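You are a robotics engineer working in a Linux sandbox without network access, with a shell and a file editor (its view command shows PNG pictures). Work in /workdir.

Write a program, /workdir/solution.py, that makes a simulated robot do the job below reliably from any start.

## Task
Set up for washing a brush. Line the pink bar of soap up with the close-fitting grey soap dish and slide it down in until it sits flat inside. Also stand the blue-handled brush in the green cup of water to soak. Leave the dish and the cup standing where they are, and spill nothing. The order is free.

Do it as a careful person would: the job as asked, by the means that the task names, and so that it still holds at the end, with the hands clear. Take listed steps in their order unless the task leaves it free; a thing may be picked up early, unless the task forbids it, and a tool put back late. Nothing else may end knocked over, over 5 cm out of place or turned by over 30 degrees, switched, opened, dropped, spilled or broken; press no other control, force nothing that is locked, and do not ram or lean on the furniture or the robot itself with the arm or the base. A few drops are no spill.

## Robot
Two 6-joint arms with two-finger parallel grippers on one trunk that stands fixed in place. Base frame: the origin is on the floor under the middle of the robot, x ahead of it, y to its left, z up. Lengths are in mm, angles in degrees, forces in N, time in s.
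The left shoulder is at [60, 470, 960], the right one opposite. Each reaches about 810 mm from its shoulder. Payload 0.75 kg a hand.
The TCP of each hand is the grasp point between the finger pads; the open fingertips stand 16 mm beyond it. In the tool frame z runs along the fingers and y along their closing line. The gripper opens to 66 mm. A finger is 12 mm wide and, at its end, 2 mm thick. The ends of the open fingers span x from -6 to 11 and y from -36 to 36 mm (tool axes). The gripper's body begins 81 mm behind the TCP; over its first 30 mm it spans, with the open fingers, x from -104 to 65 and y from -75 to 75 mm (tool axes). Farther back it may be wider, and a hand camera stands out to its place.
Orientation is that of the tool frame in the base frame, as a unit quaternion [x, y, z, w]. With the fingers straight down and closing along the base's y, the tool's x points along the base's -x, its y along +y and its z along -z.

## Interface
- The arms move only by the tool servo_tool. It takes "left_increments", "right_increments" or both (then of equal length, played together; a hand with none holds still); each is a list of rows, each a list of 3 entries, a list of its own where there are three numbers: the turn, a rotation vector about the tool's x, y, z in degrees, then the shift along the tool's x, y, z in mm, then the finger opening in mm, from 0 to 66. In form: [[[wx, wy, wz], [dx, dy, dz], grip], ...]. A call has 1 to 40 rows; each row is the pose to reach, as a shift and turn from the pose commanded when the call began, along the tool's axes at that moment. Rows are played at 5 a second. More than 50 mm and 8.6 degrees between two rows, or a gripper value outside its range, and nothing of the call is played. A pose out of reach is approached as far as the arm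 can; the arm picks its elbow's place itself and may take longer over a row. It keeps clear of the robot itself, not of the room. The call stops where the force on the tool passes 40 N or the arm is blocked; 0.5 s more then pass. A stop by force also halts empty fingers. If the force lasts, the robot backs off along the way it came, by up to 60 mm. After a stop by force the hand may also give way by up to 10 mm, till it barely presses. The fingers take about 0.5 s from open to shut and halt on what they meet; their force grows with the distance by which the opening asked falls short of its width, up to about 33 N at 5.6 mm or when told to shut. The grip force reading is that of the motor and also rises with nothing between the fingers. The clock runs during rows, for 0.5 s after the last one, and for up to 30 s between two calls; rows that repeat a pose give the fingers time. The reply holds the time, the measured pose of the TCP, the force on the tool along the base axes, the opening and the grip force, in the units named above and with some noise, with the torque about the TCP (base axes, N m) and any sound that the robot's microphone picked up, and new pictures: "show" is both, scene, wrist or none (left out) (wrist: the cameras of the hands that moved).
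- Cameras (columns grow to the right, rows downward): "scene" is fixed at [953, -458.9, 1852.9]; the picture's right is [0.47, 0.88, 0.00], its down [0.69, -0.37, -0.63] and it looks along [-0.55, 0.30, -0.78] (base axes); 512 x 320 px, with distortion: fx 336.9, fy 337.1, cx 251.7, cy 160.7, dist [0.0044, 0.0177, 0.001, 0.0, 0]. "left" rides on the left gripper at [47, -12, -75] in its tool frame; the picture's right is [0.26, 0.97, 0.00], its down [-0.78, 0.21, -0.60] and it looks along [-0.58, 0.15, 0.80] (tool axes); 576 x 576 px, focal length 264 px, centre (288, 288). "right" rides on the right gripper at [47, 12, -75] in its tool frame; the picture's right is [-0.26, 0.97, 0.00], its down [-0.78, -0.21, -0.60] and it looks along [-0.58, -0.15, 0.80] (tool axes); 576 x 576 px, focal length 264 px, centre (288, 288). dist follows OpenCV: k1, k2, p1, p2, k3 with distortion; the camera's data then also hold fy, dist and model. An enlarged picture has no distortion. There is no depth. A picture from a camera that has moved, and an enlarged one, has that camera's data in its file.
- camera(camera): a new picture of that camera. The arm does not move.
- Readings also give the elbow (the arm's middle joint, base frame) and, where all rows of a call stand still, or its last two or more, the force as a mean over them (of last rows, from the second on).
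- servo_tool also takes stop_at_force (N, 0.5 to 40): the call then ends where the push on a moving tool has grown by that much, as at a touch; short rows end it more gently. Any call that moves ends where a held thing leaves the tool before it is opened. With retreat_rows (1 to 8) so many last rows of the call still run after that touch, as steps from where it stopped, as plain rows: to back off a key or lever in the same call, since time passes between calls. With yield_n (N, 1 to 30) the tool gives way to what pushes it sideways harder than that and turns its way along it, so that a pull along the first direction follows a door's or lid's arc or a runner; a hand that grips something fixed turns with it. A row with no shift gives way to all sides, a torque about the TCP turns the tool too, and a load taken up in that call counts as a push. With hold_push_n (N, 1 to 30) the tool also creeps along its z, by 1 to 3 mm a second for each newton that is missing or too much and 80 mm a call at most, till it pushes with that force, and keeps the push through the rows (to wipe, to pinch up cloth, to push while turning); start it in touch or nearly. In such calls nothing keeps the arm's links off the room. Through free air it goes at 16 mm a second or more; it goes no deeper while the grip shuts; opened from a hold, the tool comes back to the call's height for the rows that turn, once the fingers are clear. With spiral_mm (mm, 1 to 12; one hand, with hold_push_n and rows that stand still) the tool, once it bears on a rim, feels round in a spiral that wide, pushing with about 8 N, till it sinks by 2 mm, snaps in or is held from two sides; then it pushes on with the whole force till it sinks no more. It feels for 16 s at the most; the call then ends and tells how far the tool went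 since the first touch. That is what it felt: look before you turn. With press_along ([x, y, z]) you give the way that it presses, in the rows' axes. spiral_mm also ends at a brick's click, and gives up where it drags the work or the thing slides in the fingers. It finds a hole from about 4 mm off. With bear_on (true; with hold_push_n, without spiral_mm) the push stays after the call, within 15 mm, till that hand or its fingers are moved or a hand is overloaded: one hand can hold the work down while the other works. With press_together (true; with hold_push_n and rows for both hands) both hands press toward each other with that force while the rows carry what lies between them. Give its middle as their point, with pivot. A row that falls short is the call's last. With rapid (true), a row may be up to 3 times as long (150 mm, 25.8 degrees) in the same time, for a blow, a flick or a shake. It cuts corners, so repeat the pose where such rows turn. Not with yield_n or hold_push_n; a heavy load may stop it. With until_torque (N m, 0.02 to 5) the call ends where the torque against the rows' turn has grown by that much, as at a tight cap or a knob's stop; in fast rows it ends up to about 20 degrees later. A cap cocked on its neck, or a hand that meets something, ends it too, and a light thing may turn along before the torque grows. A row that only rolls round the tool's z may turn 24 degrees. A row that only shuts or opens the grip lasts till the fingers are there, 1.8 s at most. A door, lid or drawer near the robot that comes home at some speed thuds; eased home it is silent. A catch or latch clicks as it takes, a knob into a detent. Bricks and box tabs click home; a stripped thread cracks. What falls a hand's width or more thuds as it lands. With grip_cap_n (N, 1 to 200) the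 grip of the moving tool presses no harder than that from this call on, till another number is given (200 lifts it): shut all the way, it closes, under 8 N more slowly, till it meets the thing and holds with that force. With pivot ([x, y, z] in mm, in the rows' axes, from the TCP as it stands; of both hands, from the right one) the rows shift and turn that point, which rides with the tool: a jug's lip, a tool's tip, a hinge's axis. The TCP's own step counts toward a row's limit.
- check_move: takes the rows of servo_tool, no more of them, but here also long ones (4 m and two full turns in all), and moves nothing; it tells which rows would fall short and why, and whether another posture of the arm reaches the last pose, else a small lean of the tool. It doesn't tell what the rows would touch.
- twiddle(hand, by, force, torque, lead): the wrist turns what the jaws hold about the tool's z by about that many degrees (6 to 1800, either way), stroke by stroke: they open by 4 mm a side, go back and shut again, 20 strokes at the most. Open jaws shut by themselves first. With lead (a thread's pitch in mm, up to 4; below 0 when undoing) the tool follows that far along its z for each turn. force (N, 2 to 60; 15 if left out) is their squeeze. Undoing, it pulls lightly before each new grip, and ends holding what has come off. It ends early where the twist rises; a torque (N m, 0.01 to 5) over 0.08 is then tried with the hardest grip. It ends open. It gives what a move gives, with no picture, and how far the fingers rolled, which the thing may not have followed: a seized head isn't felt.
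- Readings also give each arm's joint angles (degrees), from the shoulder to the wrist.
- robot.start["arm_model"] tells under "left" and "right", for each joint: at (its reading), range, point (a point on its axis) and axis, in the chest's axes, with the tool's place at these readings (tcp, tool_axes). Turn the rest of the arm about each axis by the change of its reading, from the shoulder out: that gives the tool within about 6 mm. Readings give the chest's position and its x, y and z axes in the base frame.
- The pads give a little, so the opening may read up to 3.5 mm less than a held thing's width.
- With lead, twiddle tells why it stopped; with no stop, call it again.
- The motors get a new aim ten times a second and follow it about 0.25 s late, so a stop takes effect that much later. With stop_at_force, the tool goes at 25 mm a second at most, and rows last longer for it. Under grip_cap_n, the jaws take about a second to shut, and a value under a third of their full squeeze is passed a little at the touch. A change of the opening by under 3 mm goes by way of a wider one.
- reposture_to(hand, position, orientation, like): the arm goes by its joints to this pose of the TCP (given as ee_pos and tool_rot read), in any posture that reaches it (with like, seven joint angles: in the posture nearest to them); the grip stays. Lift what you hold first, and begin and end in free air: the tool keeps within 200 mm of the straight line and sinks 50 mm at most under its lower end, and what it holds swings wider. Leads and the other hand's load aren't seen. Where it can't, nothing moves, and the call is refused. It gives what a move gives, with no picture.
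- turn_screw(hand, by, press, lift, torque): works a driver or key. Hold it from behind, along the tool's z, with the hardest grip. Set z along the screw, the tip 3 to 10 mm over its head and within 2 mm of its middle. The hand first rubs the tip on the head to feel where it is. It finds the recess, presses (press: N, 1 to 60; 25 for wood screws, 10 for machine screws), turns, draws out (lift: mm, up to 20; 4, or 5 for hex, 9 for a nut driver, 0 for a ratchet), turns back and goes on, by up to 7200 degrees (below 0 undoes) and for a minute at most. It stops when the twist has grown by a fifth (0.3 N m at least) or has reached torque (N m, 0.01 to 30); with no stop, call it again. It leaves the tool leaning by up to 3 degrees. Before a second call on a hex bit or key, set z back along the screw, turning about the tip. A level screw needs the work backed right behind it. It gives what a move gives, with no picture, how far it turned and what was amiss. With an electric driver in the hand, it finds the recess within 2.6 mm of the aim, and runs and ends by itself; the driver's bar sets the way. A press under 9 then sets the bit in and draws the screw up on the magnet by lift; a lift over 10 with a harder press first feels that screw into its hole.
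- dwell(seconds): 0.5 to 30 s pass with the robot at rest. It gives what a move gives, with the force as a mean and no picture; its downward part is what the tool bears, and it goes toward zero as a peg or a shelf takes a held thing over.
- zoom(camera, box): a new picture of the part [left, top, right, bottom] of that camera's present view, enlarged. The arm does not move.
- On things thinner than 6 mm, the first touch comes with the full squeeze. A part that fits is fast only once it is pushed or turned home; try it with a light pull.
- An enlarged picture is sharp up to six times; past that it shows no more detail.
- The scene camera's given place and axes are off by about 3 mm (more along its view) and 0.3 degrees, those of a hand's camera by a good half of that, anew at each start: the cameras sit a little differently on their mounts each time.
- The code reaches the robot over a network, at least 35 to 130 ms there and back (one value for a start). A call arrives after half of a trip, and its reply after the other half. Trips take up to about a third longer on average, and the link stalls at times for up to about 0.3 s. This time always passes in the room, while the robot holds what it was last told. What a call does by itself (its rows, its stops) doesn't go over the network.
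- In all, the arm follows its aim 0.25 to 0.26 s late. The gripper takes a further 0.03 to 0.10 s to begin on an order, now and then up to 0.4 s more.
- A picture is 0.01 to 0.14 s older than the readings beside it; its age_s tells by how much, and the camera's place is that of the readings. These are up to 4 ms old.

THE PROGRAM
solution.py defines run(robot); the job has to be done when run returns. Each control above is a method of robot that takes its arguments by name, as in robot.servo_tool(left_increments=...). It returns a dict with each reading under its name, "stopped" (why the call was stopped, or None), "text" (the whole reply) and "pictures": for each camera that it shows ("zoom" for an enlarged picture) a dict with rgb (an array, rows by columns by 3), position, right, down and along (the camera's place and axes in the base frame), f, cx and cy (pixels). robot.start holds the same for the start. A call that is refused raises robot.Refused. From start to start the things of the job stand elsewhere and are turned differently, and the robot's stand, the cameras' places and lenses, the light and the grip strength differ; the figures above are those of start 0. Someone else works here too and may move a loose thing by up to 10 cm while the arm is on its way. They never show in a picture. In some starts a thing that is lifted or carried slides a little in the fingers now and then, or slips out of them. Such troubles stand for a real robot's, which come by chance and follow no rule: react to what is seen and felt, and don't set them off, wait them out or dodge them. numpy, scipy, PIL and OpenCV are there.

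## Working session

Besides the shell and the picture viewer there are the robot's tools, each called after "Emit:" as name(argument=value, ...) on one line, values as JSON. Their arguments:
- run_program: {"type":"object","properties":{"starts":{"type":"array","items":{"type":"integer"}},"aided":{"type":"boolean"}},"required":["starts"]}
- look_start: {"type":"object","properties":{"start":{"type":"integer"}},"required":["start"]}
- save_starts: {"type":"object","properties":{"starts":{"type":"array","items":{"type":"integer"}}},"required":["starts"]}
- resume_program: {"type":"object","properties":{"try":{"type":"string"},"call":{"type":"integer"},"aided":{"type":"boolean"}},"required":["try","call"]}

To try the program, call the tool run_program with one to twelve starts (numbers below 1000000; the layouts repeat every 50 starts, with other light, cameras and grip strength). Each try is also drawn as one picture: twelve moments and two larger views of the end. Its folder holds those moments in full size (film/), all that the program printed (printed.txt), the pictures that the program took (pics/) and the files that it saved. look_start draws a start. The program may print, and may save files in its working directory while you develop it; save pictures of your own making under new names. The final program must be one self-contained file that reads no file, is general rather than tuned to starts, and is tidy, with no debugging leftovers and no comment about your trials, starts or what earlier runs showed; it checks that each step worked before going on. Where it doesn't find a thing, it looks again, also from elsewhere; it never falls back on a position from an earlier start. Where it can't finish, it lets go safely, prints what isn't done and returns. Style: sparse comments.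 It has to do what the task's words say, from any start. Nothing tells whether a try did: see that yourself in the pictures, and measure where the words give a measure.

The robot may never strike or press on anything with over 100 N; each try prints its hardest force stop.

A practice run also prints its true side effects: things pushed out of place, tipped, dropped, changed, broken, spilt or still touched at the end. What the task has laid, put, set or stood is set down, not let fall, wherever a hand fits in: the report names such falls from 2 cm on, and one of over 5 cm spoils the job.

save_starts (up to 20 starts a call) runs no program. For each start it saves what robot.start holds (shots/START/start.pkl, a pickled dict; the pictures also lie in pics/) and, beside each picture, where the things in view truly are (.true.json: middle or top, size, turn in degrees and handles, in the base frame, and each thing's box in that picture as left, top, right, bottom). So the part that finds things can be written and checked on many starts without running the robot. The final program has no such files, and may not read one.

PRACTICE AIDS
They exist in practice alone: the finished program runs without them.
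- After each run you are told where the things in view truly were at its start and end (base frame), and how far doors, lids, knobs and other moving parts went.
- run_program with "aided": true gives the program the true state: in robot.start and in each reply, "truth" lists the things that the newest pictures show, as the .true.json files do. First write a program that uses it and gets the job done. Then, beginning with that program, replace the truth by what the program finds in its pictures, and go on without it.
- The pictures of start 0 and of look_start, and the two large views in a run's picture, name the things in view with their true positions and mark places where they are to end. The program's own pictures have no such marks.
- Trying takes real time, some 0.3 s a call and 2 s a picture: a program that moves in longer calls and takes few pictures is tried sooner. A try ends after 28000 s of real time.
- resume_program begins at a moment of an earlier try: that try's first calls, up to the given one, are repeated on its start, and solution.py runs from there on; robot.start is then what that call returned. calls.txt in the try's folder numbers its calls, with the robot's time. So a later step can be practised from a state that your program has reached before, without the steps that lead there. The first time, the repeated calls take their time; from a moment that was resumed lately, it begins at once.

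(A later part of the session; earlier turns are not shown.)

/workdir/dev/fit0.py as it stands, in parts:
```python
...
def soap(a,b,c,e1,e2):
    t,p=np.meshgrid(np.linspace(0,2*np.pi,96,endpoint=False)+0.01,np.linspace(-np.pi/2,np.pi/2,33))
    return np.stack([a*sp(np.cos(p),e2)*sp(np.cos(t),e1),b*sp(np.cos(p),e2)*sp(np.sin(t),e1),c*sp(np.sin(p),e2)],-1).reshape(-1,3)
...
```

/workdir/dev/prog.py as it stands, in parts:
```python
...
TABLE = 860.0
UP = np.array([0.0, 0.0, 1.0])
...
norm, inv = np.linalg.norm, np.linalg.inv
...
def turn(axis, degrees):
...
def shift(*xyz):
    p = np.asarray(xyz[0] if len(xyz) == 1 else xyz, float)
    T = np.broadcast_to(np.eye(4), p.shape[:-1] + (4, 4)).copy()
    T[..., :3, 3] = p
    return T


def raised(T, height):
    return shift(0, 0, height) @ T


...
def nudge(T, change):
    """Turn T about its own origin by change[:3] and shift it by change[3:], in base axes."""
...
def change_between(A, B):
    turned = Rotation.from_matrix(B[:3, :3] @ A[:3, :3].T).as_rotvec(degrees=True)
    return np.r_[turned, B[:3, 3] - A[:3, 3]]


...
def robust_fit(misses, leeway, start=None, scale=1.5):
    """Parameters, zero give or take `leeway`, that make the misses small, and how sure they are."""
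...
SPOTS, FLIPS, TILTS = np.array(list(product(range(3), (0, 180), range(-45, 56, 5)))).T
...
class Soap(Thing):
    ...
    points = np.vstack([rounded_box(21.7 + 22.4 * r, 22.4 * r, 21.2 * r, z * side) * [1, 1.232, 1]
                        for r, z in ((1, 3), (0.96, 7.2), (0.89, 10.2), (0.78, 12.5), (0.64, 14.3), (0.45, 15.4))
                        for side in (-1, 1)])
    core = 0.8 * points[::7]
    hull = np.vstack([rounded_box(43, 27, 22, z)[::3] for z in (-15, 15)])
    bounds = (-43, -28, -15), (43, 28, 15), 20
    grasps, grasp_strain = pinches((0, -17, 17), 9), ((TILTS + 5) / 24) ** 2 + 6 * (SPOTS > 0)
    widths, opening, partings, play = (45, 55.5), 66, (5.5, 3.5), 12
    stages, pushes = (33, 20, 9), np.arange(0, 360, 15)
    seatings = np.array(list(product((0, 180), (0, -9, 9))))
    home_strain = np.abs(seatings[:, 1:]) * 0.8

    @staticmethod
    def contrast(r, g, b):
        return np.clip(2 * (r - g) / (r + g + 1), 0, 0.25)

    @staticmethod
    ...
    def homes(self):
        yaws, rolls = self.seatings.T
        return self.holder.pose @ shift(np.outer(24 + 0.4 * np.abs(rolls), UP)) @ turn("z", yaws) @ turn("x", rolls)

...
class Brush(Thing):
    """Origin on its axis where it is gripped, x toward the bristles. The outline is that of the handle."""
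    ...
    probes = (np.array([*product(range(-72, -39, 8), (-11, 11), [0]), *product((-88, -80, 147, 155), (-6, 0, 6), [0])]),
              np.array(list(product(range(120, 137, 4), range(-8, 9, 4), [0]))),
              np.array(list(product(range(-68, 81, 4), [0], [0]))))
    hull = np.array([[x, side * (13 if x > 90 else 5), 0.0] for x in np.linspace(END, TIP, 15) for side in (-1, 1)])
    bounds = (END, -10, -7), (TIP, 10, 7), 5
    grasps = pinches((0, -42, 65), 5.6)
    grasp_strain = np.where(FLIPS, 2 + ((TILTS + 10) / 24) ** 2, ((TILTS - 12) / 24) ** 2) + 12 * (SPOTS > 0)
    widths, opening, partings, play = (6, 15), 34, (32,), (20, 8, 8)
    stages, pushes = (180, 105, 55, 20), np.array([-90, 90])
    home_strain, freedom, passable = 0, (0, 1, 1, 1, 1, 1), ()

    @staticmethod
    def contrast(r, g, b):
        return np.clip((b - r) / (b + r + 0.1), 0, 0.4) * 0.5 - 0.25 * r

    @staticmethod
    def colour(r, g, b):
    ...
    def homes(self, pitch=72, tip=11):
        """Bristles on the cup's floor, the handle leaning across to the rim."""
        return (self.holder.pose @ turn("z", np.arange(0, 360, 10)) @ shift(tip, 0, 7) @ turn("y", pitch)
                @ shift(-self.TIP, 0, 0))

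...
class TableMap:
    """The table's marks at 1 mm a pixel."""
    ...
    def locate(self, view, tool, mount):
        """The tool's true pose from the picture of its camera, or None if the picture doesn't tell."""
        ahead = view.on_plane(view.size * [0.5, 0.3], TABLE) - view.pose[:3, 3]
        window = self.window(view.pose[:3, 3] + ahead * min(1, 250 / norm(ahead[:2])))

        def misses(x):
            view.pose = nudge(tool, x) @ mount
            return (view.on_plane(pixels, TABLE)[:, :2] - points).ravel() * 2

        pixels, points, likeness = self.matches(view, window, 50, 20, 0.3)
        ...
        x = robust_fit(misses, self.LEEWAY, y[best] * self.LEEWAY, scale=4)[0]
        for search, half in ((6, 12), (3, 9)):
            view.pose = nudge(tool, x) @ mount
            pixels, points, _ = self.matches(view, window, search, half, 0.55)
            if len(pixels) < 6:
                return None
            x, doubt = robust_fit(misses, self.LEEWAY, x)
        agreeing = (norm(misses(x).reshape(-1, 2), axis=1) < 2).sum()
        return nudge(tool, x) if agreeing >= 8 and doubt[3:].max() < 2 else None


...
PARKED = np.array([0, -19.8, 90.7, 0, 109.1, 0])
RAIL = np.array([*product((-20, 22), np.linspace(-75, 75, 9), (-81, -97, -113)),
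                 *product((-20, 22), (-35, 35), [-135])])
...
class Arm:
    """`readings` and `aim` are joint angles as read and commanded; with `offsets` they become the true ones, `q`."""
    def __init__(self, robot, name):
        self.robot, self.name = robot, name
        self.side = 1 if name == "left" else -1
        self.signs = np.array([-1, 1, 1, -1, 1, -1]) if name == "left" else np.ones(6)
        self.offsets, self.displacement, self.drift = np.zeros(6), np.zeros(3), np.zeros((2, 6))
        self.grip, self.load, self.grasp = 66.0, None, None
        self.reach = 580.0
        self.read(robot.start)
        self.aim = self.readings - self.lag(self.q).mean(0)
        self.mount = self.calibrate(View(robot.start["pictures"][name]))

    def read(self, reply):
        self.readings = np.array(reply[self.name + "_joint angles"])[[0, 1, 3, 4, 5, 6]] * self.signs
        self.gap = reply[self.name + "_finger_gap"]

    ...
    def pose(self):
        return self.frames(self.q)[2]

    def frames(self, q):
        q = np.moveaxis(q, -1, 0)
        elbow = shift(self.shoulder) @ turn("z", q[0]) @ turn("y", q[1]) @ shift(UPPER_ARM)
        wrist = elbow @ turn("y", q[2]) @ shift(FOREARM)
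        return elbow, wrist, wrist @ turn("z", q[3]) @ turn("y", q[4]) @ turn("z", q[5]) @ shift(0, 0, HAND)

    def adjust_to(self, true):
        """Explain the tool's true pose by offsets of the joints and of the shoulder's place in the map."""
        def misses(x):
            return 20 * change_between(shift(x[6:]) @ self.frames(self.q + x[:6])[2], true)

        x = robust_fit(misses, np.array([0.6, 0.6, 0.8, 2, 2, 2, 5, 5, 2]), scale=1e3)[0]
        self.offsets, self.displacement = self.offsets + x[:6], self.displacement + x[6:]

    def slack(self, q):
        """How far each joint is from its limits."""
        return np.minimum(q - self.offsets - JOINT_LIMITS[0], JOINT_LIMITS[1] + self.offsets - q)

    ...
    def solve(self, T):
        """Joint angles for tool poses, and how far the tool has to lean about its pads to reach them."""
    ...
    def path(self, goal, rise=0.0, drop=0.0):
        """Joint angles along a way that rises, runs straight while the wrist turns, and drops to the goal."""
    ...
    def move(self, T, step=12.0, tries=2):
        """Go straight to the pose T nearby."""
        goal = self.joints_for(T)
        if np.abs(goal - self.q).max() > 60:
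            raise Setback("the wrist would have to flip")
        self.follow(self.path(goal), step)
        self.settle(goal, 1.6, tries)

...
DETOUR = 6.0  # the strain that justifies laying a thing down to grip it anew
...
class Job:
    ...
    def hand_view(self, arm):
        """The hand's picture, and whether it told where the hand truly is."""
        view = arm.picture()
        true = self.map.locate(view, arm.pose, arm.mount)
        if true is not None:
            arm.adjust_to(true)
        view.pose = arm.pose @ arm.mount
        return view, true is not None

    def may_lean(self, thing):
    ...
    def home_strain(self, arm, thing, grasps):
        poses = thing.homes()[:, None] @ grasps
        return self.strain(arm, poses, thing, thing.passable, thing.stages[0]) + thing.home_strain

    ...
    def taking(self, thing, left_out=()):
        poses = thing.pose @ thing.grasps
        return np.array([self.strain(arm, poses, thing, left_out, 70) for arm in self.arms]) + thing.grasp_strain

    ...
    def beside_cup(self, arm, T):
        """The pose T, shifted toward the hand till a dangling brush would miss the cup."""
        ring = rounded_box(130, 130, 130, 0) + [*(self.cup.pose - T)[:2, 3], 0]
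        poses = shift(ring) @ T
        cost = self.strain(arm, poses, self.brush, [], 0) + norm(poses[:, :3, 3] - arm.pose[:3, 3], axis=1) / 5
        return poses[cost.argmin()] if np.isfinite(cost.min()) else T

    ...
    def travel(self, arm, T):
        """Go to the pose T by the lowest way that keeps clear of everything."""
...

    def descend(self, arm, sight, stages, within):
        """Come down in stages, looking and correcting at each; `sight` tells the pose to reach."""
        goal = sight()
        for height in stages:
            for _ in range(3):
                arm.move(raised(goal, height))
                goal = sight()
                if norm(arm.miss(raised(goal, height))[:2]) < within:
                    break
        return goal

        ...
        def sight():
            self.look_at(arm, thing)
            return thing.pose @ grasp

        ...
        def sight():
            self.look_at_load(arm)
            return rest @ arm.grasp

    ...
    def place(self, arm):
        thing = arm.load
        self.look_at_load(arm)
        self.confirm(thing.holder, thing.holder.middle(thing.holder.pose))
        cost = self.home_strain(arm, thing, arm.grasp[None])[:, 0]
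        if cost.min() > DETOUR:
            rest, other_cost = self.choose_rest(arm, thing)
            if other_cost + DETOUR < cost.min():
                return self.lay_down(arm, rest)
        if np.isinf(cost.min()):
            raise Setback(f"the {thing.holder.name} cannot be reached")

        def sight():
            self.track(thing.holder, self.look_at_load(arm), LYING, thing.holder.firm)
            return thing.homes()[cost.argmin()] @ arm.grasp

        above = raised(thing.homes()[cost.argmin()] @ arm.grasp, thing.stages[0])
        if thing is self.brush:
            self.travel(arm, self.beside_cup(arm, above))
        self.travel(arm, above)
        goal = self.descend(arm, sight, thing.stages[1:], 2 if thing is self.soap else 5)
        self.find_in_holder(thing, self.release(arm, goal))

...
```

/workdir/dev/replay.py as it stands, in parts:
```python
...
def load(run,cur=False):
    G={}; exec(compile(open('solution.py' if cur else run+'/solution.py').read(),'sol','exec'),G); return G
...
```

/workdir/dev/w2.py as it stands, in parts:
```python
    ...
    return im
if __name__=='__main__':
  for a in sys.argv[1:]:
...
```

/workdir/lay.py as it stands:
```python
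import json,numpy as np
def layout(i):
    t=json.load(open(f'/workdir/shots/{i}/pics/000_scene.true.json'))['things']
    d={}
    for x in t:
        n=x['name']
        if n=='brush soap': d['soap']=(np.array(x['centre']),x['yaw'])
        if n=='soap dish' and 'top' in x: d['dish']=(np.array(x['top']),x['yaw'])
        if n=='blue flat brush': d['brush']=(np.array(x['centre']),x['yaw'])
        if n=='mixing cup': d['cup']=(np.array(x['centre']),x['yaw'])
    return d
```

```bash
cd /workdir && cat > dev/mc4.py <<'E'
import sys,pickle,time; sys.path.insert(0,'dev'); sys.path.insert(0,'.')
from prog import *
from lay import layout
np.set_printoptions(precision=1,suppress=True,linewidth=250,floatmode='fixed')
class R: pass
r=R(); r.start=pickle.load(open(f'shots/0/start.pkl','rb')); J=Job(r)
for pitch,tip in ((72,11),(76,7),(79,5)):
    Brush.homes.__defaults__=(pitch,tip); out=[]; fl=0
    for i in range(50):
        L=layout(i)
        for th in J.things:
            p,y=L[th.name]; th.pose=shift(p[0],p[1],TABLE+th.rest)@turn('z',y)@shift(-20*(th.name=='brush'),0,0)
        J.soap.pose=J.soap.homes()[0]; b=J.brush
        cost=J.taking(b)+[J.home_strain(arm,b,b.grasps).min(0) for arm in J.arms]
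        a,g=np.unravel_index(cost.argmin(),cost.shape); fl+=FLIPS[g]>0
        out.append(min(cost.min()-J.taking(b).min(),99))
    print(pitch,'flips',fl,'detours',(np.array(out)>DETOUR).sum(),np.array(out))
E
OMP_NUM_THREADS=1 python dev/mc4.py
```

```text
72 flips 6 detours 4 [99.0  0.0  2.2  0.0 11.4  0.0  0.4  0.0  7.6  4.3  0.0  5.3  1.1  0.0  1.5  0.0  0.0  0.0  0.4  0.0  0.0  0.4  6.2  0.0  0.0  0.0  0.0  5.1  3.5  2.3  0.0  0.0  0.0  0.2  0.1  0.0  0.0  0.0  1.2  0.3  1.0  0.0  0.0  0.0  1.7  0.0  0.0  0.0  5.5
  0.4]
76 flips 8 detours 6 [99.0  0.0  3.5  0.0 11.9  0.0  0.5  0.0  7.6  4.9  0.0  6.7  0.8  0.0  1.5  0.0  0.0  0.0  0.2  0.0  0.0  0.2  7.3  0.0  0.0  0.0  0.0  6.5  4.8  2.4  0.0  0.1  0.0  0.1  0.0  0.0  0.0  0.0  0.6  0.3  0.6  0.0  0.0  0.0  2.5  0.0  0.0  0.0  5.5
  0.2]
79 flips 12 detours 6 [99.0  0.0  3.7  0.0 10.8  0.0  1.1  0.0  7.6  4.7  0.0  6.7  0.6  0.0  1.5  0.0  0.0  0.0  0.1  0.0  0.0  0.1  7.0  0.0  0.0  0.0  0.0  6.7  5.7  2.9  0.0  0.6  0.0  0.0  0.0  0.0  0.0  0.0  0.1  0.3  0.4  0.0  0.0  0.0  3.0  0.0  0.0  0.0  5.2
  0.1]
```

```bash
cd /workdir && sleep 570; ls dev/locs | wc -l
```

```text
43
```

```bash
cd /workdir && sleep 570; ls dev/locs | wc -l; grep -h "ERR\|True" o.txt o2.txt
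```

```text
77
```

```bash
cd /workdir && sleep 200; ls dev/locs | wc -l; cat > dev/loc3.py <<'E'
import sys,glob,pickle; sys.path.insert(0,'dev')
from prog import *
np.set_printoptions(precision=1,suppress=True,linewidth=200,floatmode='fixed')
ok=lambda r: r is not None and r['agree']>=8 and r['doubt'][3:].max()<2
n=0; tab={}; dis=[]
for f in sorted(glob.glob('dev/locs/*.pkl')):
    prev={}
    for rec in pickle.load(open(f,'rb')):
        a,b=rec['res']; tab[ok(a),ok(b)]=tab.get((ok(a),ok(b)),0)+1
        if ok(a):
            p=prev.get(rec['arm']); prev[rec['arm']]=rec
            if p is not None:
                dq=np.abs(rec['readings']-p['readings']).max()
                dis.append((a['agree'],dq,norm(a['x'][:3]),norm(a['x'][3:]),a['doubt'][:3].max()))
                if norm(a['x'][:3])>1.2 and dq<20: print(f[9:-4],rec['n'],rec['load'],'dq',round(dq),a['agree'],a['total'],a['x'],a['doubt'],'| zero',b and (b['agree'],b['x']))
print(tab); D=np.array(dis)
for lo,hi in ((8,11),(11,15),(15,25),(25,200)):
    for d0,d1 in ((0,20),(20,60),(60,400)):
        m=(D[:,0]>=lo)&(D[:,0]<hi)&(D[:,1]>=d0)&(D[:,1]<d1)
        if m.any(): print((lo,hi),(d0,d1),m.sum(),'rot',np.percentile(D[m,2],[50,90,100]).round(2).tolist(),'mm',np.percentile(D[m,3],[50,90,100]),'doubt',np.percentile(D[m,4],[50,90,100]).round(2).tolist())
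E
python dev/loc3.py
```

```text
88
042_start1001 87 None dq 4 8 9 [ 2.8  0.1  0.7  0.7 -1.3 -3.3] [0.3 1.0 0.3 0.4 0.3 0.9] | zero (np.int64(8), array([-0.2, -0.2, -0.4, -0.4,  0.0, -0.7]))
042_start1001 91 brush dq 7 13 13 [-2.5 -0.3 -1.0 -1.4  1.0  2.0] [0.4 0.2 0.1 0.3 0.6 0.7] | zero (np.int64(9), array([-1.8, -0.2, -1.0, -1.6,  0.2,  1.7]))
042_start1004 86 None dq 9 19 22 [ 1.0 -0.4  0.6 -0.9 -2.0 -0.2] [0.1 0.2 0.1 0.3 0.3 0.2] | zero (np.int64(17), array([ 0.9, -0.5,  0.6, -1.0, -1.7, -0.3]))
042_start1004 90 None dq 3 9 11 [-0.8  0.8 -0.5  1.1  2.9  2.1] [0.3 0.4 0.2 0.4 0.6 0.6] | zero (np.int64(12), array([-0.6,  0.9, -0.5,  1.3,  2.2,  2.1]))
042_start1004 101 brush dq 3 8 13 [ 0.8 -1.2  0.4  0.3 -1.4 -4.7] [0.4 0.3 0.3 0.5 0.7 1.0] | zero (np.int64(9), array([ 0.9, -0.7,  0.6, -0.4, -1.6, -2.9]))
042_start1004 106 None dq 7 31 32 [-0.9  1.0 -0.8 -0.8  0.4  4.5] [0.1 0.1 0.1 0.3 0.2 0.2] | zero (np.int64(33), array([-0.9,  1.0, -0.8, -0.7,  0.5,  4.4]))
042_start1004 124 None dq 5 11 12 [ 1.2 -0.0  0.2 -0.9 -0.1  1.8] [0.6 0.2 0.1 0.4 0.5 0.8] | zero (np.int64(9), array([ 1.3,  0.0,  0.1, -0.9, -0.3,  1.8]))
042_start1004 131 brush dq 1 9 10 [-1.6  0.5 -0.2  0.5  1.2 -1.5] [0.4 0.8 0.2 0.9 0.5 1.3] | zero (np.int64(10), array([-2.1,  0.5, -0.3,  0.6,  1.9, -1.9]))
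043_start1020 87 brush dq 10 28 32 [ -0.8  -1.2   1.5 -13.4   8.8  -3.2] [0.1 0.1 0.1 0.8 0.4 0.8] | zero (np.int64(29), array([ -0.8,  -1.2,   1.5, -13.3,   8.9,  -3.2]))
044_start1027 107 brush dq 5 8 9 [-0.4  1.2 -0.4  0.7  0.1  0.7] [0.4 0.6 0.1 0.7 0.7 1.1] | zero (np.int64(10), array([-0.1,  0.4, -0.3, -0.1, -0.5, -0.6]))
044_start1029 38 soap dq 10 9 10 [ 0.0 -1.9  0.5 -2.4  0.2 -2.9] [0.4 0.2 0.1 0.4 0.4 0.6] | zero (np.int64(5), array([ 1.0, -0.7,  0.6, -2.0, -0.7, -0.6]))
045_start1038 66 None dq 12 8 10 [-0.3 -1.6  1.6 -0.8 -3.7 -3.5] [0.2 0.2 0.4 0.8 0.8 0.7] | zero (np.int64(7), array([-0.9, -1.1,  1.6, -0.5, -3.3, -3.1]))
045_start1038 73 brush dq 6 10 11 [ 0.9  1.4 -1.2  0.5  5.4  3.3] [0.4 0.3 0.4 0.8 0.5 0.6] | zero (np.int64(9), array([ 1.0,  1.4, -1.1,  0.5,  5.3,  3.5]))
045_start1039 70 None dq 3 8 11 [ 1.2  0.4 -0.1 -0.7 -0.4 -0.9] [0.4 0.4 0.2 0.3 0.3 0.4] | zero (np.int64(8), array([ 0.9, -0.5, -0.3, -1.0, -0.4, -0.4]))
051_start1102 31 brush dq 1 12 13 [ 0.8 -1.0  0.1 -0.5 -0.9  0.0] [0.5 0.4 0.1 0.5 0.8 0.6] | zero (np.int64(10), array([ 0.6, -0.6,  0.1, -0.2, -0.7,  0.6]))
051_start1105 23 None dq 6 13 17 [-0.4 -1.3  0.4 -1.6  0.5 -0.5] [0.2 0.3 0.1 0.4 0.3 0.3] | zero (np.int64(12), array([-0.4, -0.9,  0.3, -1.0,  0.5, -0.7]))
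051_start1105 26 None dq 2 10 12 [ 0.4  1.3 -0.3  1.8 -0.7 -0.2] [0.2 0.3 0.1 0.4 0.2 0.3] | zero (np.int64(11), array([ 0.4,  1.4, -0.3,  1.9, -0.8, -0.3]))
051_start1105 289 None dq 7 10 11 [-1.4  1.7  0.3  3.9  5.2 -1.7] [1.2 0.9 0.2 1.7 1.9 1.2] | zero (np.int64(10), array([ 0.4,  0.8, -0.6,  2.3,  1.1, -1.4]))
055_start1108 94 None dq 8 9 9 [ 1.9 -0.8  1.0 -0.7 -2.0 -1.0] [0.4 0.8 0.2 0.3 0.6 0.7] | zero (np.int64(9), array([ 0.3,  0.4,  0.2, -0.2,  0.6,  0.1]))
055_start1108 98 brush dq 8 13 16 [-1.8  1.0 -1.2  1.7  1.7  0.6] [0.2 0.3 0.1 0.5 0.4 0.5] | zero (np.int64(13), array([-1.9,  1.0, -1.3,  1.6,  1.7,  0.4]))
055_start1147 168 brush dq 7 11 14 [ 0.8  1.0  0.5 -0.4 -1.3  3.1] [0.4 0.5 0.2 0.7 0.7 1.0] | zero (np.int64(11), array([ 0.1,  1.3,  0.1,  0.1, -0.0,  3.3]))
057_start2012 122 brush dq 4 9 9 [ 1.8  1.8  0.1  0.3 -3.3 -1.2] [0.5 0.6 0.2 0.7 0.7 0.4] | zero (np.int64(9), array([ 0.5,  0.5,  0.1, -1.0, -1.7, -0.5]))
057_start2023 115 None dq 4 8 9 [-0.2  3.0 -0.2  1.0 -0.4  2.3] [0.6 0.8 0.2 0.4 0.5 0.6] | zero (np.int64(6), array([ 0.1,  0.9, -0.1,  0.2, -1.3,  1.4]))
057_start2023 119 brush dq 7 12 16 [ 0.2 -1.7  0.3  0.7  0.4 -0.5] [0.6 0.8 0.1 0.9 0.9 0.8] | zero (np.int64(13), array([-0.2, -0.7,  0.3,  1.9,  1.0,  0.1]))
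{(np.False_, False): 424, (np.True_, False): 205, (np.True_, np.True_): 1553, (False, np.True_): 16}
(8, 11) (0, 20) 129 rot [0.45, 1.25, 2.99] mm [1.0 2.4 9.0] doubt [0.39, 0.8, 1.22]
(8, 11) (20, 60) 7 rot [0.47, 0.99, 1.46] mm [1.6 2.0 2.1] doubt [0.34, 0.95, 0.96]
(8, 11) (60, 400) 16 rot [1.02, 2.46, 2.51] mm [ 3.8 10.9 18.7] doubt [0.29, 1.07, 1.14]
(11, 15) (0, 20) 157 rot [0.31, 0.96, 2.71] mm [0.9 2.0 7.5] doubt [0.26, 0.53, 1.13]
(11, 15) (20, 60) 12 rot [0.38, 0.78, 2.27] mm [1.9 2.8 3.0] doubt [0.33, 0.58, 0.63]
(11, 15) (60, 400) 14 rot [0.73, 1.17, 1.46] mm [3.9 6.0 7.2] doubt [0.26, 0.42, 0.58]
(15, 25) (0, 20) 370 rot [0.18, 0.38, 1.27] mm [0.8 1.6 3.8] doubt [0.14, 0.28, 0.7]
(15, 25) (20, 60) 44 rot [0.45, 0.7, 4.96] mm [ 2.0  4.5 16.0] doubt [0.15, 0.34, 0.43]
(15, 25) (60, 400) 59 rot [0.54, 0.82, 3.43] mm [ 2.6  6.0 14.5] doubt [0.17, 0.25, 0.33]
(25, 200) (0, 20) 483 rot [0.14, 0.28, 2.09] mm [ 0.8  1.6 16.3] doubt [0.08, 0.12, 0.26]
(25, 200) (20, 60) 157 rot [0.36, 0.65, 1.74] mm [1.9 4.3 7.9] doubt [0.09, 0.14, 0.31]
(25, 200) (60, 400) 143 rot [0.48, 1.02, 2.31] mm [ 3.1  7.3 16.9] doubt [0.09, 0.14, 0.33]
```

```bash
cd /workdir && cat > dev/loc4.py <<'E'
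import sys,glob,pickle; sys.path.insert(0,'dev')
from prog import *
np.set_printoptions(precision=2,suppress=True,linewidth=200,floatmode='fixed')
ok=lambda r: r is not None and r['agree']>=8 and r['doubt'][3:].max()<2
A=Arm.__new__(Arm)
seqs=[]
for f in sorted(glob.glob('dev/locs/*.pkl')):
    recs=pickle.load(open(f,'rb'))
    for name in ('left','right'):
        A.side=1 if name=='left' else -1; seq=[]
        for rec in recs:
            a=rec['res'][0]
            if rec['arm']!=name or not ok(a): continue
            true=nudge(rec['tool'],a['x']); x0=np.r_[rec['offsets'],rec['disp']]
            def f_(x):
                A.displacement=x[6:]; return change_between(A.frames(rec['readings']+x[:6])[2],true)
            r0=f_(x0); H=-np.column_stack([(f_(x0+s)-r0)*100 for s in np.eye(9)/100])
            seq.append(dict(z=r0+H@x0,H=H,q=rec['readings'],agree=a['agree'],doubt=a['doubt'],C=inv(a['info']+np.diag(1/TableMap.LEEWAY**2)),id=(f[9:-4],rec['n']),load=rec['load']))
        if seq: seqs.append(seq)
base=np.array([0.6,0.6,0.8,2,2,2,5,5,2])
def evaluate(step,label,show=False):
    E=[]
    for seq in seqs:
        st=dict(x=np.zeros(9),q=None)
        for k,m in enumerate(seq):
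            e=m['z']-m['H']@st['x']
            dq=None if k==0 else np.abs(m['q']-seq[k-1]['q']).max()
            step(st,m,dq); e2=m['z']-m['H']@st['x']
            if k and m['agree']>=20:
                E.append((dq,norm(e[:3]),norm(e[3:]),norm(e2[:3]),norm(e2[3:]),seq[k-1]['agree'],k))
                if show and norm(e[3:])>9: print(m['id'],m['load'],round(dq),seq[k-1]['agree'],e)
    E=np.array(E); s=label.ljust(34); p=lambda v: '%.1f/%.1f/%.1f'%(np.sqrt((v**2).mean()),np.percentile(v,95),v.max())
    for m in (E[:,0]<20,(E[:,0]>=20)&(E[:,0]<60),E[:,0]>=60,(E[:,5]<15)): s+=' | %s r%.2f'%(p(E[m,2]),np.sqrt((E[m,1]**2).mean()))
    print(s,'| post',p(E[:,4]),'r%.2f'%np.sqrt((E[:,3]**2).mean()))
def gain(P,m,R): return P@m['H'].T@inv(m['H']@P@m['H'].T+R)
def old(st,m,dq): st['x']=st['x']+gain(np.diag(base**2),m,np.eye(6)/400)@(m['z']-m['H']@st['x'])
def simple(a,b,k,full):
    def step(st,m,dq):
        s=1.5 if dq is None else a+b*dq
        R=(m['C'] if full else np.diag(m['doubt']**2))*k*k
        st['x']=st['x']+gain(np.diag((base*s)**2),m,R)@(m['z']-m['H']@st['x'])
    return step
def kalman(a,b,k,full,qb=base,p0=base*1.5,cap=1e9,few=0):
    def step(st,m,dq):
        P=np.diag(p0**2) if dq is None else st['P']+np.diag(qb**2)*(a*a+b*b*min(dq,cap)/100)
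        R=(m['C'] if full else np.diag(m['doubt']**2))*(k*(1+few/(m['agree']-6)))**2
        K=gain(P,m,R); st['x']=st['x']+K@(m['z']-m['H']@st['x']); st['P']=P-K@m['H']@P
    return step
if __name__=='__main__':
    evaluate(old,'old',True)
    for full in (0,1):
        for a,b in ((0.1,0.003),(0.2,0.003),(0.3,0)):
            for k in (1,2): evaluate(simple(a,b,k,full),f'simple {a} {b} k{k} full{full}')
        for a,b in ((0.05,0.15),(0.1,0.2),(0.1,0),(0.2,0)):
            for k in (1,2): evaluate(kalman(a,b,k,full),f'kalman {a} {b} k{k} full{full}')
E
python dev/loc4.py
```

```text
('042_start1001', 19) None 146 20 [-0.32 -0.21  0.35 -2.17 11.50 -4.69]
('042_start1003', 18) None 132 28 [-0.03 -0.73  0.87 -5.12 11.13 -3.24]
('042_start1004', 53) soap 213 8 [ 1.23 -0.36  0.94 -9.25  5.93  0.49]
('043_start1020', 87) brush 10 9 [ -0.84  -1.25   1.42 -13.31   8.50  -3.14]
('043_start1022', 58) None 69 18 [-0.73 -0.47 -0.42  4.60  8.56 13.85]
('044_start1027', 62) None 124 9 [ 0.03  0.07  0.12 -6.68 -7.93 -5.06]
('044_start1031', 67) None 158 12 [ 0.31  0.51 -0.06  7.24 12.26  2.47]
('045_start1044', 87) brush 194 8 [ 2.04  0.92 -0.61 -5.91 -7.03 -2.10]
('050_start1102', 22) None 118 12 [0.46 0.04 0.42 4.39 7.91 7.27]
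('051_start1102', 22) None 118 12 [0.51 0.26 0.45 4.91 8.84 6.78]
old                                | 1.2/1.9/16.1 r0.23 | 2.7/4.8/8.1 r0.48 | 4.7/9.0/16.9 r0.66 | 4.2/9.1/16.1 r0.73 | post 0.0/0.0/0.0 r0.00
simple 0.1 0.003 k1 full0          | 1.2/2.0/11.9 r0.21 | 2.6/4.6/7.9 r0.48 | 4.5/8.6/16.8 r0.58 | 3.8/8.4/13.8 r0.59 | post 0.4/0.6/8.7 r0.07
simple 0.1 0.003 k2 full0          | 1.2/2.1/7.4 r0.21 | 2.5/4.4/7.5 r0.46 | 4.4/8.6/16.4 r0.55 | 3.6/7.6/12.1 r0.55 | post 0.6/1.2/6.8 r0.12
simple 0.2 0.003 k1 full0          | 1.2/1.9/12.8 r0.21 | 2.6/4.8/7.9 r0.49 | 4.5/8.6/16.8 r0.60 | 3.9/8.4/13.8 r0.63 | post 0.2/0.3/5.4 r0.04
simple 0.2 0.003 k2 full0          | 1.1/2.0/8.1 r0.20 | 2.5/4.4/7.5 r0.47 | 4.4/8.6/16.4 r0.57 | 3.6/7.9/12.1 r0.57 | post 0.4/0.7/6.0 r0.08
simple 0.3 0 k1 full0              | 1.1/1.9/6.6 r0.20 | 2.6/4.8/7.9 r0.49 | 4.5/8.6/16.8 r0.61 | 3.8/7.5/13.8 r0.63 | post 0.2/0.3/2.3 r0.04
simple 0.3 0 k2 full0              | 1.1/2.0/4.8 r0.21 | 2.5/4.5/7.5 r0.47 | 4.4/8.6/16.4 r0.57 | 3.6/7.6/12.1 r0.58 | post 0.4/0.9/3.1 r0.09
kalman 0.05 0.15 k1 full0          | 1.1/1.7/10.6 r0.19 | 2.3/3.7/7.9 r0.40 | 4.4/8.6/16.8 r0.57 | 3.7/7.6/13.8 r0.59 | post 0.3/0.7/3.0 r0.08
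kalman 0.05 0.15 k2 full0          | 1.0/1.9/5.3 r0.19 | 2.1/3.9/7.5 r0.38 | 4.2/8.4/16.4 r0.51 | 3.4/7.3/12.1 r0.54 | post 0.5/1.2/3.1 r0.11
kalman 0.1 0.2 k1 full0            | 1.1/1.8/11.5 r0.20 | 2.3/3.9/7.9 r0.42 | 4.4/8.6/16.8 r0.57 | 3.7/7.4/13.8 r0.61 | post 0.2/0.4/3.0 r0.05
kalman 0.1 0.2 k2 full0            | 1.0/1.8/6.2 r0.19 | 2.2/4.0/7.5 r0.39 | 4.2/8.4/16.4 r0.52 | 3.4/7.3/12.1 r0.56 | post 0.4/0.9/2.7 r0.09
kalman 0.1 0 k1 full0              | 1.1/1.8/8.6 r0.20 | 2.2/3.8/7.9 r0.40 | 4.4/8.6/16.8 r0.57 | 3.6/7.4/13.8 r0.60 | post 0.4/0.8/2.8 r0.08
kalman 0.1 0 k2 full0              | 1.0/1.9/4.4 r0.20 | 2.1/4.0/7.5 r0.38 | 4.2/8.4/16.4 r0.51 | 3.4/7.3/12.1 r0.55 | post 0.6/1.3/3.4 r0.12
kalman 0.2 0 k1 full0              | 1.1/1.8/10.7 r0.20 | 2.3/4.2/7.9 r0.42 | 4.4/8.6/16.8 r0.59 | 3.7/7.9/13.8 r0.63 | post 0.2/0.4/2.5 r0.04
kalman 0.2 0 k2 full0              | 1.0/1.9/5.6 r0.20 | 2.2/4.2/7.5 r0.40 | 4.2/8.4/16.4 r0.54 | 3.5/7.6/12.1 r0.58 | post 0.4/0.8/2.9 r0.08
simple 0.1 0.003 k1 full1          | 1.2/2.0/12.0 r0.21 | 2.6/4.5/8.1 r0.48 | 4.5/8.6/16.8 r0.57 | 3.8/8.5/13.7 r0.58 | post 0.5/0.8/8.0 r0.10
simple 0.1 0.003 k2 full1          | 1.2/2.1/8.4 r0.22 | 2.5/4.3/8.2 r0.46 | 4.5/9.0/16.7 r0.56 | 3.7/8.7/11.8 r0.54 | post 0.7/1.3/5.3 r0.15
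simple 0.2 0.003 k1 full1          | 1.2/2.0/12.7 r0.20 | 2.6/4.6/8.1 r0.48 | 4.5/8.6/16.8 r0.59 | 3.9/8.5/13.7 r0.61 | post 0.3/0.5/6.4 r0.06
simple 0.2 0.003 k2 full1          | 1.2/2.0/9.1 r0.20 | 2.5/4.4/8.2 r0.46 | 4.5/9.0/16.7 r0.57 | 3.7/9.0/11.8 r0.55 | post 0.5/1.0/5.1 r0.11
simple 0.3 0 k1 full1              | 1.1/1.8/7.8 r0.20 | 2.6/4.7/8.1 r0.48 | 4.5/8.6/16.8 r0.61 | 3.8/8.0/13.7 r0.62 | post 0.3/0.6/2.7 r0.06
simple 0.3 0 k2 full1              | 1.1/2.0/5.2 r0.21 | 2.5/4.4/8.2 r0.47 | 4.5/9.0/16.7 r0.58 | 3.7/8.6/11.8 r0.56 | post 0.5/1.2/3.4 r0.12
kalman 0.05 0.15 k1 full1          | 1.1/1.8/11.4 r0.19 | 2.3/3.8/8.1 r0.39 | 4.4/8.5/16.8 r0.57 | 3.7/8.0/13.7 r0.58 | post 0.4/0.8/4.1 r0.09
kalman 0.05 0.15 k2 full1          | 1.1/1.8/7.2 r0.20 | 2.2/4.2/8.2 r0.37 | 4.3/8.8/16.7 r0.51 | 3.6/7.9/11.8 r0.52 | post 0.6/1.2/4.0 r0.13
kalman 0.1 0.2 k1 full1            | 1.1/1.8/11.8 r0.19 | 2.3/3.8/8.1 r0.40 | 4.4/8.5/16.8 r0.57 | 3.7/7.7/13.7 r0.60 | post 0.3/0.6/3.7 r0.07
kalman 0.1 0.2 k2 full1            | 1.0/1.8/7.7 r0.19 | 2.2/3.9/8.2 r0.38 | 4.3/8.8/16.7 r0.53 | 3.6/8.0/11.8 r0.54 | post 0.5/1.0/3.5 r0.11
kalman 0.1 0 k1 full1              | 1.1/1.8/10.0 r0.20 | 2.3/4.1/8.1 r0.39 | 4.4/8.5/16.8 r0.57 | 3.7/7.7/13.7 r0.59 | post 0.5/0.9/3.4 r0.10
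kalman 0.1 0 k2 full1              | 1.1/1.9/5.8 r0.20 | 2.2/4.3/8.2 r0.37 | 4.3/8.8/16.7 r0.52 | 3.6/7.9/11.8 r0.53 | post 0.6/1.3/3.8 r0.14
kalman 0.2 0 k1 full1              | 1.1/1.8/11.5 r0.20 | 2.3/4.2/8.1 r0.41 | 4.4/8.5/16.8 r0.58 | 3.8/8.0/13.7 r0.62 | post 0.3/0.5/3.1 r0.06
kalman 0.2 0 k2 full1              | 1.0/1.8/7.4 r0.19 | 2.2/4.2/8.2 r0.39 | 4.4/8.8/16.7 r0.55 | 3.7/8.2/11.8 r0.57 | post 0.5/0.9/3.3 r0.10
```

```bash
cd /workdir && cat > dev/loc5.py <<'E'
import sys; sys.path.insert(0,'dev')
import loc4
from loc4 import *
# incident
seq=next(s for s in seqs if any(m['id']==('057_start2012',122) for m in s))
A.side=1; q=np.array([-0.5,8.5,111.5,-110.8,55.2,128.9])
for label,step in (('old',old),('simple',simple(.3,0,2,0)),('simple3',simple(.3,0,3,0)),('kal .1',kalman(.1,0,2,0)),('kal .2',kalman(.2,0,2,0)),('kal .1 .2',kalman(.1,.2,2,0)),('kal few',kalman(.15,0,1.5,0,few=5))):
    st=dict(x=np.zeros(9))
    for k,m in enumerate(seq):
        if m['id'][1]>122: break
        step(st,m,None if k==0 else np.abs(m['q']-seq[k-1]['q']).max())
    A.displacement=st['x'][6:]; print(label,A.frames(q+st['x'][:6])[2][:3,3],st['x'])
for few in (3,6,10):
    for k in (1,1.5): evaluate(kalman(.15,0,k,0,few=few),f'few {few} k {k}')
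# extra states
def extend(kinds):
    out=[]
    for s in seqs0:
        o=[]
        for m in s:
            A.displacement=np.zeros(3); el,wr,T=A.frames(m['q']); R=T[:3,:3]; H=m['H']; cols=[]; 
            if 'rot' in kinds: cols+=[np.r_[R[:,i],np.radians(1)*np.cross(R[:,i],R@[-47,0,76])]*0.3 for i in range(3)]
            if 'tr' in kinds: cols+=[np.r_[0,0,0,R[:,i]]*1.5 for i in range(3)]
            tq=np.array([0,H[5,1]/10,H[5,2]/6,H[5,3]/3.5,H[5,4]/3.5,0])
            if 'sag' in kinds: cols+=[H[:,i]*tq[i]*0.7 for i in range(1,5)]
            if 'back' in kinds: cols+=[H[:,i]*np.tanh(8*tq[i])*0.5 for i in range(3,5)]
            if 'map' in kinds: cols+=[np.r_[np.eye(3)[i],np.radians(1)*np.cross(np.eye(3)[i],T[:3,3]-[450,0,860])]*0.3 for i in range(3)]+[np.r_[0,0,0,T[0,3]-450,T[1,3],0]*0.004]
            o.append(dict(m,H=np.column_stack([H]+cols)))
        out.append(o)
    return out
seqs0=list(seqs)
def kal(a,k,qb=base):
    def step(st,m,dq):
        n=m['H'].shape[1]
        P=np.diag(np.r_[base*1.5,np.ones(n-9)]**2) if dq is None else st['P']+np.diag(np.r_[qb*a,np.zeros(n-9)]**2)
        K=gain(P,m,np.diag(k*m['doubt'])**2); st['x']=st['x']+K@(m['z']-m['H']@st['x']); st['P']=P-K@m['H']@P
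    return step
import inspect
src=inspect.getsource(loc4.evaluate).replace("np.zeros(9)","np.zeros(seq[0]['H'].shape[1])"); exec(src,loc4.__dict__)
for kinds in ('','rot','tr','sag','back','map','rot tr sag back map'):
    loc4.seqs[:]=extend(kinds); loc4.evaluate(kal(.1,2),kinds or 'none')
E
python dev/loc5.py
```

```text
old [ 556.97  316.66 1098.28] [ 0.47  0.11 -0.25 -1.81  0.81 -2.69  4.58 -0.25  0.35]
simple [ 556.34  329.41 1090.25] [ 0.55  0.18 -0.00 -2.08 -1.89 -2.67 -1.70  6.51 -0.41]
simple3 [ 556.33  329.93 1090.66] [ 0.58  0.15  0.00 -2.15 -1.84 -2.61 -1.73  6.77 -0.40]
kal .1 [ 556.16  331.77 1092.84] [ 0.93  0.63 -0.71 -2.15 -1.71 -2.22 -5.54  5.82  0.75]
kal .2 [ 556.60  330.93 1092.22] [ 0.82  0.61 -0.61 -2.15 -1.76 -2.37 -4.62  5.84  0.73]
kal .1 .2 [ 556.26  331.54 1092.55] [ 0.86  0.60 -0.65 -2.13 -1.73 -2.30 -5.06  6.15  0.70]
kal few [ 556.14  331.90 1092.88] [ 0.89  0.58 -0.70 -2.11 -1.70 -2.27 -5.25  6.38  0.51]
few 3 k 1                          | 1.0/1.8/5.0 r0.19 | 2.2/4.1/7.4 r0.41 | 4.3/8.6/16.7 r0.55 | 3.5/7.1/13.0 r0.57 | post 0.3/0.6/2.3 r0.06
few 3 k 1.5                        | 1.0/1.8/3.7 r0.19 | 2.2/4.1/7.4 r0.39 | 4.2/8.4/16.4 r0.52 | 3.3/7.4/11.5 r0.55 | post 0.4/0.8/2.8 r0.08
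few 6 k 1                          | 1.0/1.7/3.4 r0.19 | 2.2/4.1/7.4 r0.40 | 4.3/8.7/16.6 r0.54 | 3.4/7.3/12.1 r0.55 | post 0.3/0.6/2.3 r0.07
few 6 k 1.5                        | 1.0/1.8/3.9 r0.19 | 2.1/4.1/7.4 r0.39 | 4.1/8.6/16.3 r0.52 | 3.2/7.9/9.8 r0.54 | post 0.4/0.9/2.9 r0.09
few 10 k 1                         | 1.0/1.8/3.7 r0.19 | 2.2/4.1/7.4 r0.40 | 4.2/8.6/16.5 r0.53 | 3.3/7.8/10.6 r0.54 | post 0.3/0.7/2.4 r0.08
few 10 k 1.5                       | 1.0/1.7/4.0 r0.19 | 2.1/4.2/7.7 r0.39 | 4.1/8.1/16.1 r0.52 | 3.2/7.8/9.5 r0.54 | post 0.4/0.9/2.9 r0.10
none                               | 1.0/1.9/4.4 r0.20 | 2.1/4.0/7.5 r0.38 | 4.2/8.4/16.4 r0.51 | 3.4/7.3/12.1 r0.55 | post 0.6/1.3/3.4 r0.12
rot                                | 1.0/2.0/4.1 r0.19 | 2.1/3.9/7.4 r0.37 | 4.2/8.4/16.3 r0.50 | 3.4/7.3/12.2 r0.55 | post 0.5/1.3/3.6 r0.10
tr                                 | 1.1/1.8/8.4 r0.20 | 2.0/4.1/7.6 r0.38 | 4.3/8.4/16.0 r0.51 | 3.4/7.8/11.0 r0.55 | post 0.5/1.0/2.7 r0.10
sag                                | 1.0/1.9/4.6 r0.20 | 2.1/3.9/7.9 r0.38 | 4.4/8.9/19.7 r0.52 | 3.5/7.5/12.0 r0.56 | post 0.5/1.2/3.6 r0.11
back                               | 1.0/1.9/4.1 r0.20 | 2.1/4.0/7.5 r0.39 | 4.2/8.4/16.4 r0.53 | 3.4/7.3/12.1 r0.56 | post 0.6/1.3/3.5 r0.11
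map                                | 1.0/1.8/6.2 r0.20 | 1.9/4.0/7.6 r0.38 | 4.2/8.3/17.2 r0.52 | 3.4/7.5/10.9 r0.55 | post 0.5/1.1/2.9 r0.11
rot tr sag back map                | 1.0/1.7/8.6 r0.19 | 1.8/4.0/8.1 r0.37 | 4.5/9.1/19.8 r0.53 | 3.5/8.2/11.5 r0.57 | post 0.4/0.8/2.8 r0.08
```

```bash
cd /workdir && python - <<'E'
import re
def sub(f,a,b):
    s=open(f).read(); assert s.count(a)==1,(f,a,s.count(a)); open(f,'w').write(s.replace(a,b))
sub('src/e_arm.py','''    def adjust_to(self, true):
        """Explain the tool's true pose by offsets of the joints and of the shoulder's place in the map."""
        def misses(x):
            return 20 * change_between(shift(x[6:]) @ self.frames(self.q + x[:6])[2], true)

        x = robust_fit(misses, np.array([0.6, 0.6, 0.8, 2, 2, 2, 5, 5, 2]), scale=1e3)[0]
        self.offsets''','''    def adjust_to(self, true, doubt):
        """A Kalman step: explain the tool's true pose by offsets of the joints and of the shoulder's place."""
        def miss(x):
            return change_between(shift(x[6:]) @ self.frames(self.q + x[:6])[2], true)

        r = miss(np.zeros(9))
        H = np.column_stack([(r - miss(step)) * 100 for step in np.eye(9) / 100])
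        spread = self.spread + np.diag(0.1 * OFFSET_RANGE) ** 2
        gain = spread @ H.T @ inv(H @ spread @ H.T + np.diag(doubt) ** 2)
        x, self.spread = gain @ r, spread - gain @ H @ spread
        self.offsets''')
sub('src/e_arm.py','''RAIL = np''','''OFFSET_RANGE = np.array([0.9, 0.9, 1.2, 3, 3, 3, 7.5, 7.5, 3])  # of the six joints, then of the shoulder's place
RAIL = np''')
sub('src/e_arm.py','''        self.reach = 580.0
''','''        self.reach, self.spread = 580.0, np.diag(OFFSET_RANGE) ** 2
''')
sub('src/d_map.py','''"""The tool's true pose from the picture of its camera, or None if the picture doesn't tell."""''','''"""The tool's true pose and its doubt, from the picture of its camera; None if that doesn't tell."""''')
sub('src/d_map.py','''        return nudge(tool, x) if agreeing >= 8 and doubt[3:].max() < 2 else None
''','''        if agreeing < 8 or doubt[3:].max() > 2:
            return None
        return nudge(tool, x), doubt * agreeing / (agreeing - 6)
''')
sub('src/f_job.py','''        true = self.map.locate(view, arm.pose, arm.mount)
        if true is not None:
            arm.adjust_to(true)
        view.pose = arm.pose @ arm.mount
        return view, true is not None
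''','''        fix = self.map.locate(view, arm.pose, arm.mount)
        if fix:
            arm.adjust_to(*fix)
        view.pose = arm.pose @ arm.mount
        return view, bool(fix)
''')
sub('src/f_job.py','''    def descend(self, arm, sight, stages, within):''','''    def descend(self, arm, sight, stages, within, way=UP):''')
sub('src/f_job.py','''                arm.move(raised(goal, height))
                goal = sight()
                if norm(arm.miss(raised(goal, height))[:2]) < within:''','''                arm.move(shift(height * way) @ goal)
                goal = sight()
                if norm(arm.miss(shift(height * way) @ goal)[:2]) < within:''')
sub('src/f_job.py','''        above = raised(thing.homes()[cost.argmin()] @ arm.grasp, thing.stages[0])
        if thing is self.brush:
            self.travel(arm, self.beside_cup(arm, above))
        self.travel(arm, above)
        goal = self.descend(arm, sight, thing.stages[1:], 2 if thing is self.soap else 5)
''','''        home = thing.homes()[cost.argmin()]
        way = UP - [*home[:2, 0] * thing.slant, 0]
        above = shift(thing.stages[0] * way) @ home @ arm.grasp
        if thing is self.brush:
            self.travel(arm, self.beside_cup(arm, above))
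        self.travel(arm, above)
        goal = self.descend(arm, sight, thing.stages[1:], 2 if thing is self.soap else 5, way)
''')
sub('src/c_things.py','''    stages, pushes = (33, 20, 9), np.arange(0, 360, 15)''','''    stages, slant, pushes = (33, 20, 9), 0, np.arange(0, 360, 15)''')
sub('src/c_things.py','''    stages, pushes = (180, 105, 55, 20), np.array([-90, 90])''','''    stages, slant, pushes = (180, 105, 55, 20), 0.3, np.array([-90, 90])  # the slant centres its tip in the cup's mouth''')
sub('src/c_things.py','''shift(tip, 0, 7) @ turn("y", pitch)''','''shift(tip, 0, 10) @ turn("y", pitch)''')
E
./build.sh; awk 'length>120' dev/prog.py; cat > dev/mc5.py <<'E'
import sys,pickle,time; sys.path.insert(0,'dev'); sys.path.insert(0,'.')
from prog import *
from lay import layout
np.set_printoptions(precision=1,suppress=True,linewidth=250,floatmode='fixed')
class R: pass
r=R(); r.start=pickle.load(open(f'shots/0/start.pkl','rb')); J=Job(r)
for i in range(50):
    L=layout(i)
    for th in J.things:
        p,y=L[th.name]; th.pose=shift(p[0],p[1],TABLE+th.rest)@turn('z',y)@shift(-20*(th.name=='brush'),0,0)
    J.soap.pose=J.soap.homes()[0]; b=J.brush
    cost=J.taking(b)+[J.home_strain(arm,b,b.grasps).min(0) for arm in J.arms]
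    a,g=np.unravel_index(cost.argmin(),cost.shape); arm=J.arms[a]
    c=J.home_strain(arm,b,b.grasps[g][None])[:,0]; home=b.homes()[c.argmin()]; way=UP-[*home[:2,0]*b.slant,0]
    P=np.array([shift(h*way)@home@b.grasps[g] for h in (180,105,55,0)]); q,lean=arm.solve(P)
    tips=(arm.frames(q)[2]@inv(b.grasps[g])@[139,0,0,1])[:,:3]-J.cup.pose[:3,3]
    if lean.max()>0.1 or i<3: print(i,round(c.min(),1),lean,norm(tips[:,:2],axis=1),tips[:,2],arm.slack(q).min(1))
E
python dev/mc5.py
```

```text
0 inf [37.0 39.4 42.9 48.4] [89.1 87.2 89.5 95.1] [197.1 124.0  76.9  27.3] [ -5.6 -11.0 -13.0 -13.5]
1 0.0 [0.0 0.0 0.0 0.0] [ 5.7  1.3  5.9 11.0] [190.0 115.0  65.0  10.0] [49.8 41.2 36.6 32.8]
2 0.3 [0.0 0.0 0.0 0.0] [ 5.7  1.3  5.9 11.0] [190.0 115.0  65.0  10.0] [35.4 36.3 33.2 28.6]
38 1.2 [6.5 0.0 0.0 0.0] [20.1  1.3  5.9 11.0] [189.4 115.0  65.0  10.0] [18.7 26.8 30.8 35.5]
```

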